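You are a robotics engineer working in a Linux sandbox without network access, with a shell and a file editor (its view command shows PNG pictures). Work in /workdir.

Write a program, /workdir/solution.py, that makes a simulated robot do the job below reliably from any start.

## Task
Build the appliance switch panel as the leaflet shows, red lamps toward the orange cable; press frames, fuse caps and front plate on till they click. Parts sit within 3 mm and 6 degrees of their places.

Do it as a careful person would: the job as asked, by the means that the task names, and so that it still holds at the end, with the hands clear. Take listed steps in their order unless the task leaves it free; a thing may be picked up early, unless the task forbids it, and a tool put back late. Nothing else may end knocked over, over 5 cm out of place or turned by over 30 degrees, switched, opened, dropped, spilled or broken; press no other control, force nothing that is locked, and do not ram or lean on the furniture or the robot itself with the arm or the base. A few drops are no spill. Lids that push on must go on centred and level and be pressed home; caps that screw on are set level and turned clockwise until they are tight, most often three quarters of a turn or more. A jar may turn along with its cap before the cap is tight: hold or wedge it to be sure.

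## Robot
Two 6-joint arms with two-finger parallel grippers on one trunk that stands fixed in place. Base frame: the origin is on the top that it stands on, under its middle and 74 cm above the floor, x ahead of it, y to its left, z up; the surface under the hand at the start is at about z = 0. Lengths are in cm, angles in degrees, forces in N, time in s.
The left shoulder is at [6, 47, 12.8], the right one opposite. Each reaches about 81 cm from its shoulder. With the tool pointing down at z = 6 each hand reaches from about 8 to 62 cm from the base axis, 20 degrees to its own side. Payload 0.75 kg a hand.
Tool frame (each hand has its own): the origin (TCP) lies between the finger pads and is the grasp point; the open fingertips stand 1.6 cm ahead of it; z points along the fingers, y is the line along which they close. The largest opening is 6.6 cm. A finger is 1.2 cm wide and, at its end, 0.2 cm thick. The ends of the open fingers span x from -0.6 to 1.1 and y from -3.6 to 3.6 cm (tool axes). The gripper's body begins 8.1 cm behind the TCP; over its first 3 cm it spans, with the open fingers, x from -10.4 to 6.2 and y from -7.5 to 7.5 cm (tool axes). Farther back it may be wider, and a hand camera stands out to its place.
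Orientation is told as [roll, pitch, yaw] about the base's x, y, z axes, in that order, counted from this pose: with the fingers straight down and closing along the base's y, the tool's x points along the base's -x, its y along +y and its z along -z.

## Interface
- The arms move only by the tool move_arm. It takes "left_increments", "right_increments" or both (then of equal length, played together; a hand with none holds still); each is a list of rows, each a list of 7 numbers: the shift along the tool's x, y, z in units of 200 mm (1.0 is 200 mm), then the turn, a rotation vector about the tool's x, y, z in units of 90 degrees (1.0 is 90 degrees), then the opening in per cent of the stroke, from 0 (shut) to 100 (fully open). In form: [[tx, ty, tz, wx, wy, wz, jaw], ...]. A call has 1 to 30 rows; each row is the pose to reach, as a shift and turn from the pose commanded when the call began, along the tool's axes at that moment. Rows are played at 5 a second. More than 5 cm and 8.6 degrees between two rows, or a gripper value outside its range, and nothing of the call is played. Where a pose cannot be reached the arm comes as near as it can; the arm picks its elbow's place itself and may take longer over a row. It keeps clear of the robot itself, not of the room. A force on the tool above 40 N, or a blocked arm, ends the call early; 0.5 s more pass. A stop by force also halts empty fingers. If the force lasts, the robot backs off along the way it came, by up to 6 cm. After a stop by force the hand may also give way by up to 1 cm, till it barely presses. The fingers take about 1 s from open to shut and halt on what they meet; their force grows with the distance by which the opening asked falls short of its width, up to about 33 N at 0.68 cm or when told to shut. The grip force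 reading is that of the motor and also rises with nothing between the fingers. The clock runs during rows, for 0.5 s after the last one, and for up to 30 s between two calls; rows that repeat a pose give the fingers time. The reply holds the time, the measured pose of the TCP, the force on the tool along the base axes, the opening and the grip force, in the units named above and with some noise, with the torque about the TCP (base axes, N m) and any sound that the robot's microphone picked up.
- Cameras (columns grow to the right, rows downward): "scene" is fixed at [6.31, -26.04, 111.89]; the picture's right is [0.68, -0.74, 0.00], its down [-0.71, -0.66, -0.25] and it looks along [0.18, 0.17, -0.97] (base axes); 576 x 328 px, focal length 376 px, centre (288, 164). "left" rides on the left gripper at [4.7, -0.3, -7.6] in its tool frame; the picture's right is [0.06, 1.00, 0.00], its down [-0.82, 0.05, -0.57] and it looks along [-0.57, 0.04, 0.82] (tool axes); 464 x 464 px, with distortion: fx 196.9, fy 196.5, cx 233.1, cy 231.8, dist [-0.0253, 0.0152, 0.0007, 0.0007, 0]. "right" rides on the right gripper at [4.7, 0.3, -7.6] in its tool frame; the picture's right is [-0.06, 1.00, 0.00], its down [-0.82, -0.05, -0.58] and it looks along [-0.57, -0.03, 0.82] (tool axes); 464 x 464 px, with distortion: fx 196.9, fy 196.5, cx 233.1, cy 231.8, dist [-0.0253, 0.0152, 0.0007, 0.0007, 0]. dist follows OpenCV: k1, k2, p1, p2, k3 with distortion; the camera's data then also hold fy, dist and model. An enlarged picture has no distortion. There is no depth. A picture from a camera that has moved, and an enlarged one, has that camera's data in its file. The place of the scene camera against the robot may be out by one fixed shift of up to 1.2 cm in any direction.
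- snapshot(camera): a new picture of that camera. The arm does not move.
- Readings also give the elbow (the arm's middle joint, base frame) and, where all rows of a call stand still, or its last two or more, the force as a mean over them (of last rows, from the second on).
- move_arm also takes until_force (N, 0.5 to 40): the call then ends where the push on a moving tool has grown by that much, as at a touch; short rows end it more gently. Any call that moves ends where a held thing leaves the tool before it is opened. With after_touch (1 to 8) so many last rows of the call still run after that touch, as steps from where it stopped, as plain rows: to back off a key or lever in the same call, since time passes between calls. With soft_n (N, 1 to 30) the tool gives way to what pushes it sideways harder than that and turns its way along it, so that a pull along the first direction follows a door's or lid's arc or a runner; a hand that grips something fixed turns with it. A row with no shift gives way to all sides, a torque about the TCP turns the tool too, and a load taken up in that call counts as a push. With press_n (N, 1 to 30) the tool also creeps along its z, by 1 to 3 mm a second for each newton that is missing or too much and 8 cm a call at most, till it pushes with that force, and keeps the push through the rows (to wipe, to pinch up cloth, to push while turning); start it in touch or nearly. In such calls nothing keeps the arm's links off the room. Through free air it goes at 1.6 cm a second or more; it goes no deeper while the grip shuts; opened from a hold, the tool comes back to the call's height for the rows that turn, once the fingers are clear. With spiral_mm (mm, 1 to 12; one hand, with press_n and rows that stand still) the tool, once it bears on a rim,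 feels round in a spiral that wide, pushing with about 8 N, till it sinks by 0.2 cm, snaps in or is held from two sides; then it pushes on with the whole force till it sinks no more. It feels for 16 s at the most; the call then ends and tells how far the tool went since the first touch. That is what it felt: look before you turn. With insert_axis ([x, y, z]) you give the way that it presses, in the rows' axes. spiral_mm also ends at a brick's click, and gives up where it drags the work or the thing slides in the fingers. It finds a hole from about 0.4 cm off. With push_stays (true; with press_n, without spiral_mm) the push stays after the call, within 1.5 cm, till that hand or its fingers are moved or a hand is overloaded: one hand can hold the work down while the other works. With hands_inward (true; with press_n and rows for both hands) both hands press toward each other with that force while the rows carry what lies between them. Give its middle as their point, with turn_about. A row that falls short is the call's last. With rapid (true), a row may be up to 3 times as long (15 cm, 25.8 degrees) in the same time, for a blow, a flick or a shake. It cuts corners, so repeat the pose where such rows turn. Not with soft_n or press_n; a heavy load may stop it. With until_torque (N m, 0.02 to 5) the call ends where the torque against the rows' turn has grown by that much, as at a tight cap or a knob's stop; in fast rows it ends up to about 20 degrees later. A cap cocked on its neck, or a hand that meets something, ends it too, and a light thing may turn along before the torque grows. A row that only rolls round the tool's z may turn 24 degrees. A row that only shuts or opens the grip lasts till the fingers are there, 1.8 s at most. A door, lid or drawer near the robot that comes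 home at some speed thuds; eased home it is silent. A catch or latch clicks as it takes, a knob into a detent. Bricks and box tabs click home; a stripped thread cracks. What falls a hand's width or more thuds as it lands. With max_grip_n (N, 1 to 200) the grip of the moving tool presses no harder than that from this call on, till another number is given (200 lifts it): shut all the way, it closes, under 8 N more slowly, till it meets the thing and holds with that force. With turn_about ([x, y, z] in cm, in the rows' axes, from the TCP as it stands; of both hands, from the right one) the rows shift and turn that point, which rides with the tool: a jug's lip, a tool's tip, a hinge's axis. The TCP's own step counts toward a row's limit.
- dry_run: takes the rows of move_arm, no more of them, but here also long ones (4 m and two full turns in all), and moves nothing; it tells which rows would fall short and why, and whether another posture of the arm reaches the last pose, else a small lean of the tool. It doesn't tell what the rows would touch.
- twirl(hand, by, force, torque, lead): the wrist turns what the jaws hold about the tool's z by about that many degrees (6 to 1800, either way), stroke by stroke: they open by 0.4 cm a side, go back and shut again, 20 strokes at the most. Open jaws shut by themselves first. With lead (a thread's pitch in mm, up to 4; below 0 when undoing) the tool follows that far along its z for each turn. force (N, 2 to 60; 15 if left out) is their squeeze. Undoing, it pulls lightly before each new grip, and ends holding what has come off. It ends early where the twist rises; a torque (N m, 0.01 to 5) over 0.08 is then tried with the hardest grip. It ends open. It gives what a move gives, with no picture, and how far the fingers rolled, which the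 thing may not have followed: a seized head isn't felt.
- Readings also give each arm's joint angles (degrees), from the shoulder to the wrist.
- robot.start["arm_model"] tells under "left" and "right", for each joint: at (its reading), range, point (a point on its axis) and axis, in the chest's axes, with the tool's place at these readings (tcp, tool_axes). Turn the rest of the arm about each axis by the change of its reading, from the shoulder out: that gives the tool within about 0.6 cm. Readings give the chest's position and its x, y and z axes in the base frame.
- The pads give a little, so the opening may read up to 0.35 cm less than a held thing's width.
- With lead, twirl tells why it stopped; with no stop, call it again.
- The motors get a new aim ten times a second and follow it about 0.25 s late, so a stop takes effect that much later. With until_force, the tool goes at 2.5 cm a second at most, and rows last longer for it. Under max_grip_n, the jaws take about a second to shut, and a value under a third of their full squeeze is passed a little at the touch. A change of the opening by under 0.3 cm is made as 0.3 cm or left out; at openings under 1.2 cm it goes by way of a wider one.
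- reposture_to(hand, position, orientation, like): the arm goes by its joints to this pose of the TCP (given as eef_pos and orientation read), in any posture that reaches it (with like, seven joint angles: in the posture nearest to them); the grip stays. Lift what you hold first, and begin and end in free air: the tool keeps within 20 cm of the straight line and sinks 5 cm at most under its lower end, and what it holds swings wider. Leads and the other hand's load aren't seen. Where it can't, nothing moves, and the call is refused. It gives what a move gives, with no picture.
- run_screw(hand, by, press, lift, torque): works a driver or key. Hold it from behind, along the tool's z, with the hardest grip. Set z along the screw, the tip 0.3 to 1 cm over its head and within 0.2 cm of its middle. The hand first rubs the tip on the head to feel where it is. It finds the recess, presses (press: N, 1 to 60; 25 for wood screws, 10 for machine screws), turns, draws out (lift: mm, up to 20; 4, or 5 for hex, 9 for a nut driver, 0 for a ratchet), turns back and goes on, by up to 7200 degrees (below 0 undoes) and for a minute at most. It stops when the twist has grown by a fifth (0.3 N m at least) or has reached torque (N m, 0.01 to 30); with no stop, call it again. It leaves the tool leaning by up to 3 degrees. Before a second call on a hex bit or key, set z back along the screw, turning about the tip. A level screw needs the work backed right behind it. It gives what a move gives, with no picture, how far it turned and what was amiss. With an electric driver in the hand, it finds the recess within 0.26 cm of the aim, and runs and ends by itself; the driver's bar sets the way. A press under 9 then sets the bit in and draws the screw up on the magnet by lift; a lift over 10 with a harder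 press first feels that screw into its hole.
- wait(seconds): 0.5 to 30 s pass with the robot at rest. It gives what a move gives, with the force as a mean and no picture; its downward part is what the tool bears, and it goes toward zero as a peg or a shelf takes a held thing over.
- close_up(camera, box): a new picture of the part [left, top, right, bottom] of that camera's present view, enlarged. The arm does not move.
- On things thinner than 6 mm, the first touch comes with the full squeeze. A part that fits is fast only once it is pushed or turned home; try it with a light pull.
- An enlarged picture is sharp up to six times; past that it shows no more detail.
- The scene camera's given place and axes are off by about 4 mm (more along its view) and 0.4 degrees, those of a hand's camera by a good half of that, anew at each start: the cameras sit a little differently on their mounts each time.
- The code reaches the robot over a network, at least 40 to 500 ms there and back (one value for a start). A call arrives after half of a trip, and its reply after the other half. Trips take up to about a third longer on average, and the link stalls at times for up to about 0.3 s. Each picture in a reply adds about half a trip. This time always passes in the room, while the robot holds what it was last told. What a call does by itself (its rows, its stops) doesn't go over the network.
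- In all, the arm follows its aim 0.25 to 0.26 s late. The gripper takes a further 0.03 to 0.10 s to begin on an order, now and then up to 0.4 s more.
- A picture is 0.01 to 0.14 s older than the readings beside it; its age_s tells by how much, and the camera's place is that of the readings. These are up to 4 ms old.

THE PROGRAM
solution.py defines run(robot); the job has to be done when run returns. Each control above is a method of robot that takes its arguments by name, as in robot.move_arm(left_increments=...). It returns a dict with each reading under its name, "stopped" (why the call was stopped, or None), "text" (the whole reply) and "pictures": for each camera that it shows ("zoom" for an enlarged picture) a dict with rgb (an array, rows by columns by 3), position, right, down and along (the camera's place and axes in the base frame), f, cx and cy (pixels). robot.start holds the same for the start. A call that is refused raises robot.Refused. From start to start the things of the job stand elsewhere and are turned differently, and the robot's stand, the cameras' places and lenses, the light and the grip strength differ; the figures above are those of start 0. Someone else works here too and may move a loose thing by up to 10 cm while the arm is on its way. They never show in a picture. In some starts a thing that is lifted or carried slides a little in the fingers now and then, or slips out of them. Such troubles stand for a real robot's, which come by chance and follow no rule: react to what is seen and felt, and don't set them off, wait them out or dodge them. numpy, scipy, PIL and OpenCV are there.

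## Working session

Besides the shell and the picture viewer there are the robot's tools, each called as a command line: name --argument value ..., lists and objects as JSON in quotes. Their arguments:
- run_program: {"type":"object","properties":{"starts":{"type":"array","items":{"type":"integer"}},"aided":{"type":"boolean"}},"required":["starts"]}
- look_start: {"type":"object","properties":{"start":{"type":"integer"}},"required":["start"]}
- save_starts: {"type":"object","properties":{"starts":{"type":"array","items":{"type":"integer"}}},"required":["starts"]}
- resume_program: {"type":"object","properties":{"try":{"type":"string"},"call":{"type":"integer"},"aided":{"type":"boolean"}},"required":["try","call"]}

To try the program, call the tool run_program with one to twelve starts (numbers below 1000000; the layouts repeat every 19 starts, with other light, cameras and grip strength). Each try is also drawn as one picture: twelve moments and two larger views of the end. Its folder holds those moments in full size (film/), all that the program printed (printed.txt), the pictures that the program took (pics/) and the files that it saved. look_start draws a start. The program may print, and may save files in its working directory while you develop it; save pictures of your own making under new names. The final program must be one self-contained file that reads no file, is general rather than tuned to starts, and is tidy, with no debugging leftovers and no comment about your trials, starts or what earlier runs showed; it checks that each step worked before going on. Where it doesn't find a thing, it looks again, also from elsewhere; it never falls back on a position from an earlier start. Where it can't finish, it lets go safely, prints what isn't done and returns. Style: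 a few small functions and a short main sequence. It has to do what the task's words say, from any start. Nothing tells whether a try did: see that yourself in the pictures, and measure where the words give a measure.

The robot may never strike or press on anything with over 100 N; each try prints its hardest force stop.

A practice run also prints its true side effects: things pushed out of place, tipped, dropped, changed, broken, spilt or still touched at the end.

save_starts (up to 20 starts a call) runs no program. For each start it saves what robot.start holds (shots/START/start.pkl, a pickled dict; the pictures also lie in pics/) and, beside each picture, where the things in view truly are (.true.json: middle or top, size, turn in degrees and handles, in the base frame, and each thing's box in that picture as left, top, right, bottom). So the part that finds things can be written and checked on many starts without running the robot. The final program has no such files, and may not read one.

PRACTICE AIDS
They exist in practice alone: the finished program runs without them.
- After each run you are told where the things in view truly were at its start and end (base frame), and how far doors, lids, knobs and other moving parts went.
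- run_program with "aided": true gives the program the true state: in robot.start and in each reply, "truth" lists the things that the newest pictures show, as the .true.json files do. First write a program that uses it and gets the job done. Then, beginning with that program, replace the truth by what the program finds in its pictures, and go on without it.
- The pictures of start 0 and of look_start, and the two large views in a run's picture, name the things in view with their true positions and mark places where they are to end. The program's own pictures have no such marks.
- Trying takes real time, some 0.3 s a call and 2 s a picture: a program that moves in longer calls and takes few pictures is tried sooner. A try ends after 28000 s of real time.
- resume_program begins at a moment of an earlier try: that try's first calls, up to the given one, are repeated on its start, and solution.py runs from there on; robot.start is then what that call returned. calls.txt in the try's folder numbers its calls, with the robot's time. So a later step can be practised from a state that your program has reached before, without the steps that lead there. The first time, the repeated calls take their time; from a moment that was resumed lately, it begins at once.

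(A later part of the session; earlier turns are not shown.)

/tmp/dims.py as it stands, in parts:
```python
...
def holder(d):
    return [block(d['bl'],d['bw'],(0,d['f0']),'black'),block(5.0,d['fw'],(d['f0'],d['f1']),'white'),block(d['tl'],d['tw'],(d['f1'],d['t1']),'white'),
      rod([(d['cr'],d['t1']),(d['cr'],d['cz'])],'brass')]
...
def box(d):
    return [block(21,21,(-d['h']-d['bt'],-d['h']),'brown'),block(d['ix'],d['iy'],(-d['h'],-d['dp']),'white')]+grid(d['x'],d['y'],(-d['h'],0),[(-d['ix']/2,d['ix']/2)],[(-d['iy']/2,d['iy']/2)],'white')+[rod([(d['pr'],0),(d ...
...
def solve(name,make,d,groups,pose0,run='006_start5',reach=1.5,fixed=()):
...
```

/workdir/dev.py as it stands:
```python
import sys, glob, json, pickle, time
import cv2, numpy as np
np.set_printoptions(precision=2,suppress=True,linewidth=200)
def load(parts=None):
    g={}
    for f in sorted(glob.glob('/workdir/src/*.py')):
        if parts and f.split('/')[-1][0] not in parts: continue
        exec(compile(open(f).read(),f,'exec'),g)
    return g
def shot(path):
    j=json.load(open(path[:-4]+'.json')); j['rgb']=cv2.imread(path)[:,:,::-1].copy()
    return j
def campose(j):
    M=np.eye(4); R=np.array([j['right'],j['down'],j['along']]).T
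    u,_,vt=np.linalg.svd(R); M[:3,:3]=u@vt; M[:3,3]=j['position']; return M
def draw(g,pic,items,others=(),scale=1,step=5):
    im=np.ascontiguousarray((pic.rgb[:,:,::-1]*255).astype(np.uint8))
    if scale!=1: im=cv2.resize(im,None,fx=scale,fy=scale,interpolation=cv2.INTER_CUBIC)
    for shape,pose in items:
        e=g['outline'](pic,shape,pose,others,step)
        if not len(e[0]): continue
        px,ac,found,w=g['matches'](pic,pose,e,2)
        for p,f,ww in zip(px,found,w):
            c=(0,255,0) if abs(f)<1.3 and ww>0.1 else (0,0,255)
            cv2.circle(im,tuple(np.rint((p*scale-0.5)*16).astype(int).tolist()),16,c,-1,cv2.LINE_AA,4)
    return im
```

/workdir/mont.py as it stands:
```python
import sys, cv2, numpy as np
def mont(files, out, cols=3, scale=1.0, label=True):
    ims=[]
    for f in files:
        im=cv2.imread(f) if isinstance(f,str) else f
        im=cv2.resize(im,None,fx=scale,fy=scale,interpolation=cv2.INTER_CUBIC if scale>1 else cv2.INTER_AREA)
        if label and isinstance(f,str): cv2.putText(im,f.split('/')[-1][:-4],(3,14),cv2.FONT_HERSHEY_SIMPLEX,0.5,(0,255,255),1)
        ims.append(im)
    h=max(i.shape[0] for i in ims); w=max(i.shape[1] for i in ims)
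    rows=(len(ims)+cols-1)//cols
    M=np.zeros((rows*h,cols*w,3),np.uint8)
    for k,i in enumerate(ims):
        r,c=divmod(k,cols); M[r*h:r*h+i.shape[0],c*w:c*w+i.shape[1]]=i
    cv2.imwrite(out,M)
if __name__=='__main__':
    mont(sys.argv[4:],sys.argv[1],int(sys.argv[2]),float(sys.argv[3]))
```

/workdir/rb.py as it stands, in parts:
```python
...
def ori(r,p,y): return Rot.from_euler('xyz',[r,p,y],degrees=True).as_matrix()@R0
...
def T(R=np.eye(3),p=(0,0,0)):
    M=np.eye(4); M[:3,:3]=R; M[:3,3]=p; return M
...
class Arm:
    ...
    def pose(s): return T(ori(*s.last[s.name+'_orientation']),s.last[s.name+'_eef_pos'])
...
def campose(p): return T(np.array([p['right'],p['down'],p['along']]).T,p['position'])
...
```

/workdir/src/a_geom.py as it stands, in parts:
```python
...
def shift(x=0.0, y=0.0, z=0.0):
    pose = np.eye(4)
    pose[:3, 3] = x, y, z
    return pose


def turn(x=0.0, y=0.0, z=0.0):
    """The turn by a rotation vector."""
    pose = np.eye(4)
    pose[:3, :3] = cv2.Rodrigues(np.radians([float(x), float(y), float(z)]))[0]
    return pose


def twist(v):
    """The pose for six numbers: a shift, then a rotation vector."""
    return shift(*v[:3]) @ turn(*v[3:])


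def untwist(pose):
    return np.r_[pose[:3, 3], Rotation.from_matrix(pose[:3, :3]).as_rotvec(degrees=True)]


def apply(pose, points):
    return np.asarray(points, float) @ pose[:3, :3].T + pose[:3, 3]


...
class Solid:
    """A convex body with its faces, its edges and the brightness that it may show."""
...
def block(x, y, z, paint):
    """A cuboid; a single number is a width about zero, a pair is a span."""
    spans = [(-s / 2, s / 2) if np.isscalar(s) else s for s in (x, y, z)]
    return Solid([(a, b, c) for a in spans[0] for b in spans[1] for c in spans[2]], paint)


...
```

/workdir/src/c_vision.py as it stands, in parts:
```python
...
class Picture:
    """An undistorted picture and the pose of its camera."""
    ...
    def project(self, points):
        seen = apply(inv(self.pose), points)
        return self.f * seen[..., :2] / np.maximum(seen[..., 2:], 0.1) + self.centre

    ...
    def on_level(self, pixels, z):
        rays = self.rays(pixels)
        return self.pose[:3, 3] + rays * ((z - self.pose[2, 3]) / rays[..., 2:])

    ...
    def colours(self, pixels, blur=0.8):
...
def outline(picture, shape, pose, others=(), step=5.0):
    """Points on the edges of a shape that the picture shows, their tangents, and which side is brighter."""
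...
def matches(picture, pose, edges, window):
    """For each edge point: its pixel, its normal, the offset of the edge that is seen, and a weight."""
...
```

View /workdir/pics/m.png

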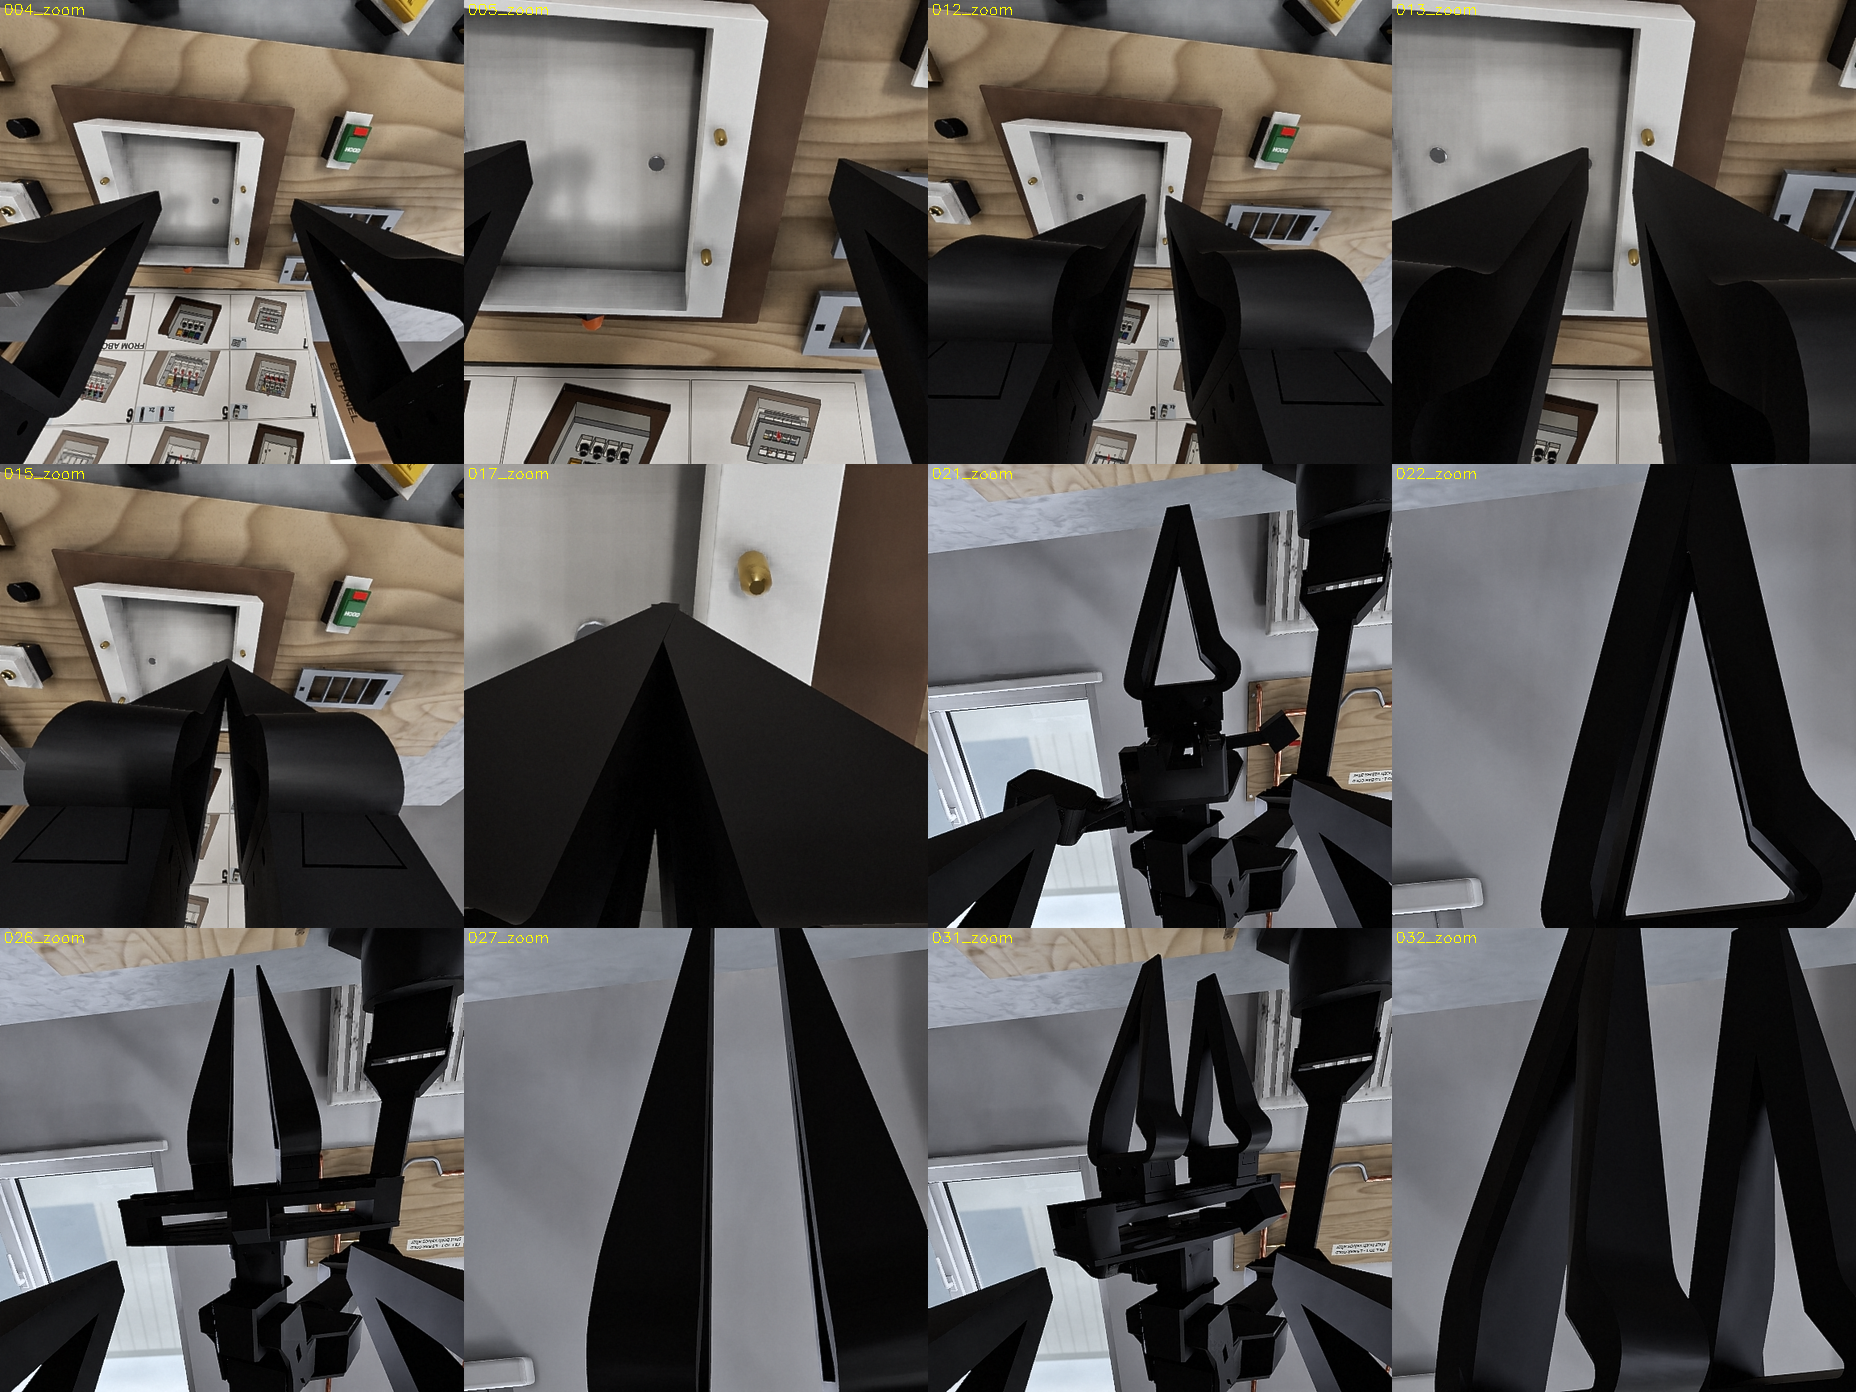

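```bash
cd /workdir; ls runs/008_start15/pics/*zoom.png | xargs -n1 basename | cut -c1-3 | tr '\n' ' '; cat > /tmp/fing.py <<'EOF'
import sys; sys.path.insert(0,'/workdir'); sys.path.insert(0,'/tmp')
from dims import *
import rb
def fingers(d,op):
    return [Solid([(x,s*(op/2+y),z) for xs,ys,z in(((d['xa'],d['xb']),(0,d['t']),1.6),((d['xa2'],d['xb2']),(d['yi'],d['yo']),-2.5)) for x in xs for y in ys],'black') for s in(-1,1)]
d=dict(xa=-.2,xb=.7,t=.25,xa2=-1.3,xb2=1.7,yi=.1,yo=1.3)
CAM=rb.CAM['left'].copy(); u,_,vt=np.linalg.svd(CAM[:3,:3]); CAM[:3,:3]=u@vt
def pic(n,C=None):
    s=shot(f'/workdir/runs/008_start15/pics/{n:03d}_zoom.png'); return Picture(s,campose(s) if C is None else C)
groups=[[(pic(5,CAM),6.6),(pic(9,CAM),3.3),(pic(13,CAM),1.0),(pic(4,CAM),6.6)],[(pic(21),1.0),(pic(22),1.0)],[(pic(26),1.0),(pic(27),1.0)],[(pic(31),3.3),(pic(32),3.3)]]
poses=[np.eye(4),rb.T(rb.ori(-.5,-.4,.2),[27.79,8.35,17.57]),rb.T(rb.ori(-.1,.1,89.9),[28.12,7.85,17.09]),rb.T(rb.ori(-.1,.1,45.1),[28.08,7.88,16.94])]
for i,gr in enumerate(groups):
    for r in ((.3,) if i==0 else (2.5,.4)): poses[i]=Fit([gr[0][0]],fingers(d,gr[0][1]),poses[i],reach=r,spread=(.3,.3,.3,.3,.3,.3) if i==0 else(1,1,1,3,3,3)).pose
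keys=list(d)
for win in (15,15,12,12,9,9,6,6,4,4,3,3,2,2,2):
    A=[];b=[];W=[]
    for gi,(gr,P) in enumerate(zip(groups,poses)):
        for p,op in gr:
            sh=fingers(d,op); E0=np.concatenate([s.edges for s in sh])
            e=outline(p,sh,P,(),3); k=e[0][:,2]>-2.3; e=[a[k] for a in e]
            px,ac,found,w=matches(p,P,e,win)
            v=E0[:,1]-E0[:,0]; t=np.clip(((e[0][:,None]-E0[None,:,0])*v).sum(-1)/(v*v).sum(-1),0,1)
            j=norm(E0[None,:,0]+t[...,None]*v-e[0][:,None],axis=-1).argmin(1); t=t[np.arange(len(j)),j][:,None]
            J=np.zeros((len(px),len(keys)+6*len(poses)))
            for k,key in enumerate(keys):
                E=np.concatenate([s.edges for s in fingers({**d,key:d[key]+1e-3},op)])
                J[:,k]=((p.project(apply(P,E[j,0]*(1-t)+E[j,1]*t))-px)*ac).sum(1)/1e-3
            for k,nd in enumerate(NUDGES): J[:,len(keys)+6*gi+k]=((p.project(apply(P@nd,e[0]))-px)*ac).sum(1)/1e-3
            A.append(J);b.append(found);W.append(w)
    A=np.concatenate(A);b=np.concatenate(b);W=np.concatenate(W); x=np.zeros(A.shape[1])
    reg=np.diag([100.]*len(keys)+[1e3,1,1,1e4,1e4,1e4]+[1.]*18)
    for sc in(.8,.5,.4,.4):
        w=W/(1+((b-A@x)/(sc*win))**2)**2; x=np.linalg.solve((A.T*w)@A+reg,(A.T*w)@b)
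    for k,key in enumerate(keys): d[key]+=x[k]
    poses=[P@twist(x[len(keys)+6*i:len(keys)+6*i+6]) for i,P in enumerate(poses)]
print({k:round(float(v),3) for k,v in d.items()},untwist(poses[0]))
mont([draw(g,p,[(fingers(d,op),P)]) for gr,P in zip(groups,poses) for p,op in gr][:8],'/workdir/pics/m.png',4,0.8)
# mount over all starts
for h in('left','right'):
    out=[]
    for s in range(19):
        st=pickle.load(open(f'/workdir/shots/{s}/start.pkl','rb')); sh=dict(st['pictures'][h])
        K=np.array([[sh['f'],0,sh['cx']-.5],[0,sh['fy'],sh['cy']-.5],[0,0,1]]); K2=K.copy(); K2[1,1]=sh['f']
        sh['rgb']=cv2.undistort(sh['rgb'],K,sh['dist'],None,K2)
        C=rb.CAM[h].copy(); u,_,vt=np.linalg.svd(C[:3,:3]); C[:3,:3]=u@vt
        f=Fit([Picture(sh,C)],fingers(d,6.6),np.eye(4),reach=.5,spread=(.3,.3,.3,.3,.3,.3),step=2); out.append(np.r_[untwist(f.pose),f.share])
    out=np.array(out); print(h,out.mean(0),out.std(0))
def box2(d):
    return [block((d['b0'],d['b1']),d['by'],(-d['h']-d['bt'],-d['h']),'brown')]+box(d)[1:]
solve('box',box2,dict(b0=-9.5,b1=11.5,by=21,h=3.6,bt=1.8,ix=13.8,iy=10.8,dp=3.2,x=14.6,y=14.6,pr=.25,p1=.65,pt=.12,p2=.9,px=3,py=6.06),[(4,5,6),(8,9,10,11),(14,15,16,17),(19,20,21,22),(25,26,27,28)],[shift(34.5,6,6.5)@twist(v) for v in ([-1.5,-.66,.17,-2.22,.98,-1.32],[-1.15,-.76,.83,-2.73,-.48,.57],[-1.26,-.65,.82,-3.04,.03,-.22],[-2,-.66,-.15,-1.51,1.34,-.3],[-.99,-.64,.86,-2.08,.28,.91])],reach=.1,fixed=('x','y'))
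EOF
python3 /tmp/fing.py; python3 - <<'EOF'
import cv2, numpy as np
a=cv2.imread('pics/fit_box.png'); h=371
cv2.imwrite('pics/m.png',np.vstack([cv2.imread('pics/m.png'),a[2*h:3*h]]))
EOF
```

```text
004 005 008 009 012 013 015 016 017 021 022 026 027 031 032 036 037 {'xa': -0.256, 'xb': 0.819, 't': -0.001, 'xa2': -1.674, 'xb2': 1.62, 'yi': 0.427, 'yo': 1.871} [-0.04 -0.31 -0.37  0.12 -0.18  0.02]
left [ 0.06 -0.03  0.01  0.02 -0.01  0.13  0.61] [0.15 0.12 0.22 0.1  0.1  0.15 0.04]
right [-0.07  0.07  0.08 -0.03  0.03 -0.08  0.6 ] [0.17 0.1  0.19 0.08 0.08 0.11 0.04]
box {'b0': -8.926, 'b1': 11.497, 'by': 20.99, 'h': 3.721, 'bt': 1.8, 'ix': 13.786, 'iy': 10.804, 'dp': 3.185, 'x': 14.6, 'y': 14.6, 'pr': 0.247, 'p1': 0.71, 'pt': 0.118, 'p2': 0.903, 'px': 2.996, 'py': 6.052} rms 0.25
    [ 0.03 -0.01  0.08 -0.07  0.09 -0.05]
    [0.02 0.02 0.13 0.15 0.49 0.02]
    [ 0.03  0.02  0.08 -0.25  0.26  0.03]
    [-0.03  0.04  0.13 -0.12  0.33 -0.16]
    [-0.01  0.05  0.07 -0.39 -0.27  0.02]
```

View /workdir/pics/m.png

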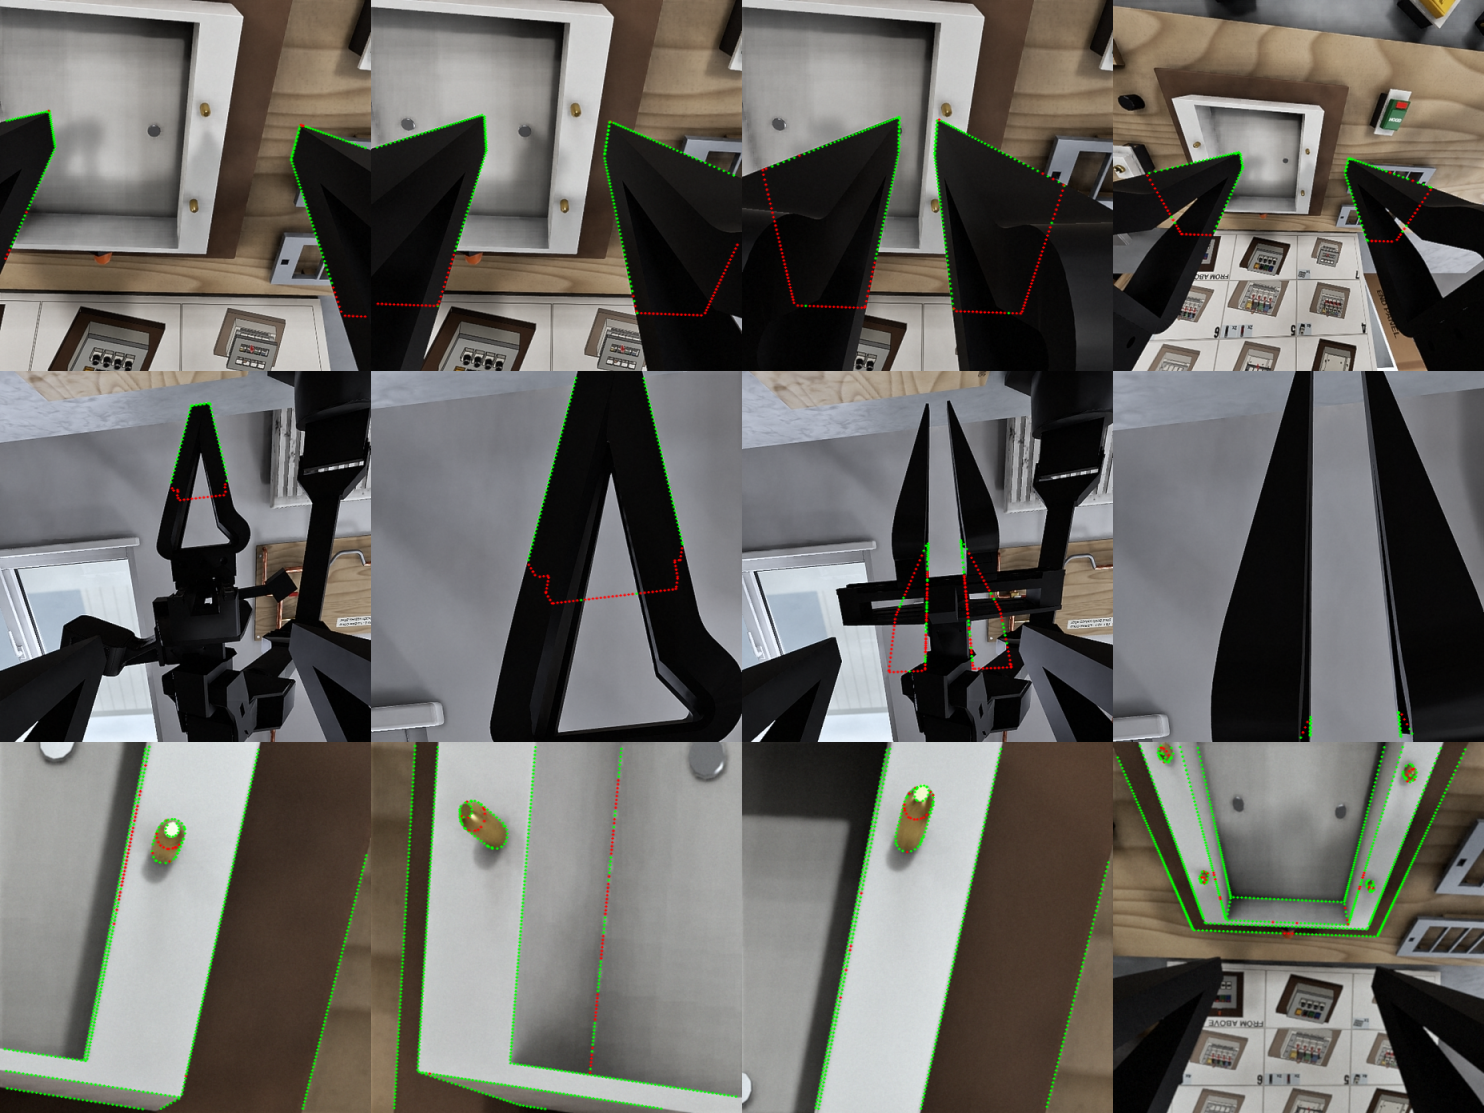

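```bash
cd /workdir; cat > /tmp/more.py <<'EOF'
import sys; sys.path.insert(0,'/workdir'); sys.path.insert(0,'/tmp')
from dims import *
from scipy.optimize import least_squares
def box2(d):
    return [block((d['b0'],d['b1']),d['by'],(-d['h']-d['bt'],-d['h']),'brown')]+box(d)[1:]
D=dict(b0=-9.5,b1=11.5,by=21,h=3.6,bt=1.8,ix=13.8,iy=10.8,dp=3.2,x=14.6,y=14.6,pr=.25,p1=.7,pt=.12,p2=.9,px=3,py=6.06)
# scene pictures: rectify to z=1.2
ims=[]
for s,yb in ((5,6),(1,1),(4,6),(13,1)):
    st=pickle.load(open(f'/workdir/shots/{s}/start.pkl','rb')); sh=st['pictures']['scene']; p=Picture(sh,campose(sh))
    B=shift(33.5,yb,6.6); f=Fit([p],box2(D),B,reach=2,step=2,spread=(1,1,1,.5,.5,.5)); print(s,untwist(inv(B)@f.pose),f.share)
    p.pose=B@inv(f.pose)@p.pose
    X,Y=np.meshgrid(np.arange(80,-10,-.2),np.arange(60,-60,-.2),indexing='ij')
    im=(p.colours(p.project(np.stack([X,Y+yb,X*0+1.2],-1)),.5)[:,:,::-1]*255).astype(np.uint8).copy()
    for x in range(0,80,10): cv2.putText(im,str(x),(0,int((80-x)*5)+4),0,.4,(0,255,255)); im[int((80-x)*5),::4]=(0,255,255)
    for y in range(-50,60,10): cv2.putText(im,str(y),(int((60-y)*5)-8,10),0,.4,(0,255,255)); im[::4,int((60-y)*5)]=(0,255,255)
    ims.append(im)
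mont(ims,'/workdir/pics/m.png',2,1.4)
def cap(d): return [rod([(d['r'],0),(d['r'],1.7)],'black')]
def fuse(d): return [rod([(d['r'],d['z0']),(d['r'],d['z1'])],'red'),rod([(d['r2'],d['z1']),(d['r2'],d['z2']),(d['r3'],2.5)],'steel')]
sh=shot('/workdir/runs/006_start5/pics/076_zoom.png'); C=campose(sh); H=shift(33.9,-14.6,1.2)@turn(z=1)
Hs=holder({'bl': 3.946, 'bw': 2.106, 'f0': 2.18, 'f1': 2.433, 'fw': 2.454, 'tl': 3.177, 'tw': 1.984, 't1': 3.626, 'cr': 0.526, 'cz': 4.006})
f=Fit([Picture(sh,C)],Hs,H@twist([0.23,0.11,0.75,2.06,0.32,-2.57])); C=H@inv(f.pose)@C; print(f.share,C[:3,3])
p=Picture(shot('/workdir/runs/006_start5/pics/077_zoom.png'),C); p2=Picture(shot('/workdir/runs/006_start5/pics/078_zoom.png'),C); p3=Picture(shot('/workdir/runs/006_start5/pics/075_zoom.png'),C)
k=1/.9
for r in (.75,.78,.8):
    f=Fit([p],cap(dict(r=r)),shift(27.7,-14.2,1.2),reach=.5,spread=(1,1,1,.2,.2,.2)); print(r,f.pose[:3,3],f.share)
for nm,px,z in (('fusetop',(1111-836,237),3.7),('hole',(1094-836,149),2.4),('hole',(1094-836,149),2.6),('blockedge',(1090-836,0),2.4),('blockedge',(0,400),2.4),('edge2',(1250-836,60),2.4),('edge2',(975-836,410),2.4),('board',(1250-836,180),1.2),('board',(1060-836,412),1.2)): print(nm,p2.on_level(np.array(px)*k,z))
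a=p2.on_level(np.array([[1081-836,247],[1141-836,225]])*k,3.7); print(norm(a[0]-a[1]))
for px in ((1521-1254,1466-1254),):print(p3.on_level(np.array(px)*k,2.4))
EOF
python3 /tmp/more.py
```

```text
5 [ 0.05 -0.68  0.36 -0.22  0.27 -0.22] 0.7710886991200676
1 [-0.17  0.37 -0.13 -0.03  0.13 -0.35] 0.7265483747147244
4 [ 0.54 -0.    0.53 -0.04  0.1  -0.07] 0.7094342956433861
13 [-0.43 -0.41  0.36 -0.05  0.09 -0.11] 0.6428022235355308
0.7420998790557629 [ 34.07 -28.54  17.27]
0.75 [ 27.65 -14.24   1.12] 0.5496072765291515
0.78 [ 27.6  -14.07   0.94] 0.6009517677055394
0.8 [ 27.53 -13.89   0.75] 0.6245737559378265
fusetop [ 23.03 -17.36   3.7 ]
hole [ 23.08 -17.45   2.4 ]
hole [ 23.23 -17.6    2.6 ]
blockedge [ 24.32 -19.05   2.4 ]
blockedge [ 24.58 -13.73   2.4 ]
edge2 [ 21.89 -18.4    2.4 ]
edge2 [ 22.1  -13.46   2.4 ]
board [ 19.56 -16.08   1.2 ]
board [ 19.52 -12.14   1.2 ]
0.6337062073985951
[24.24 -9.14  2.4 ]
```

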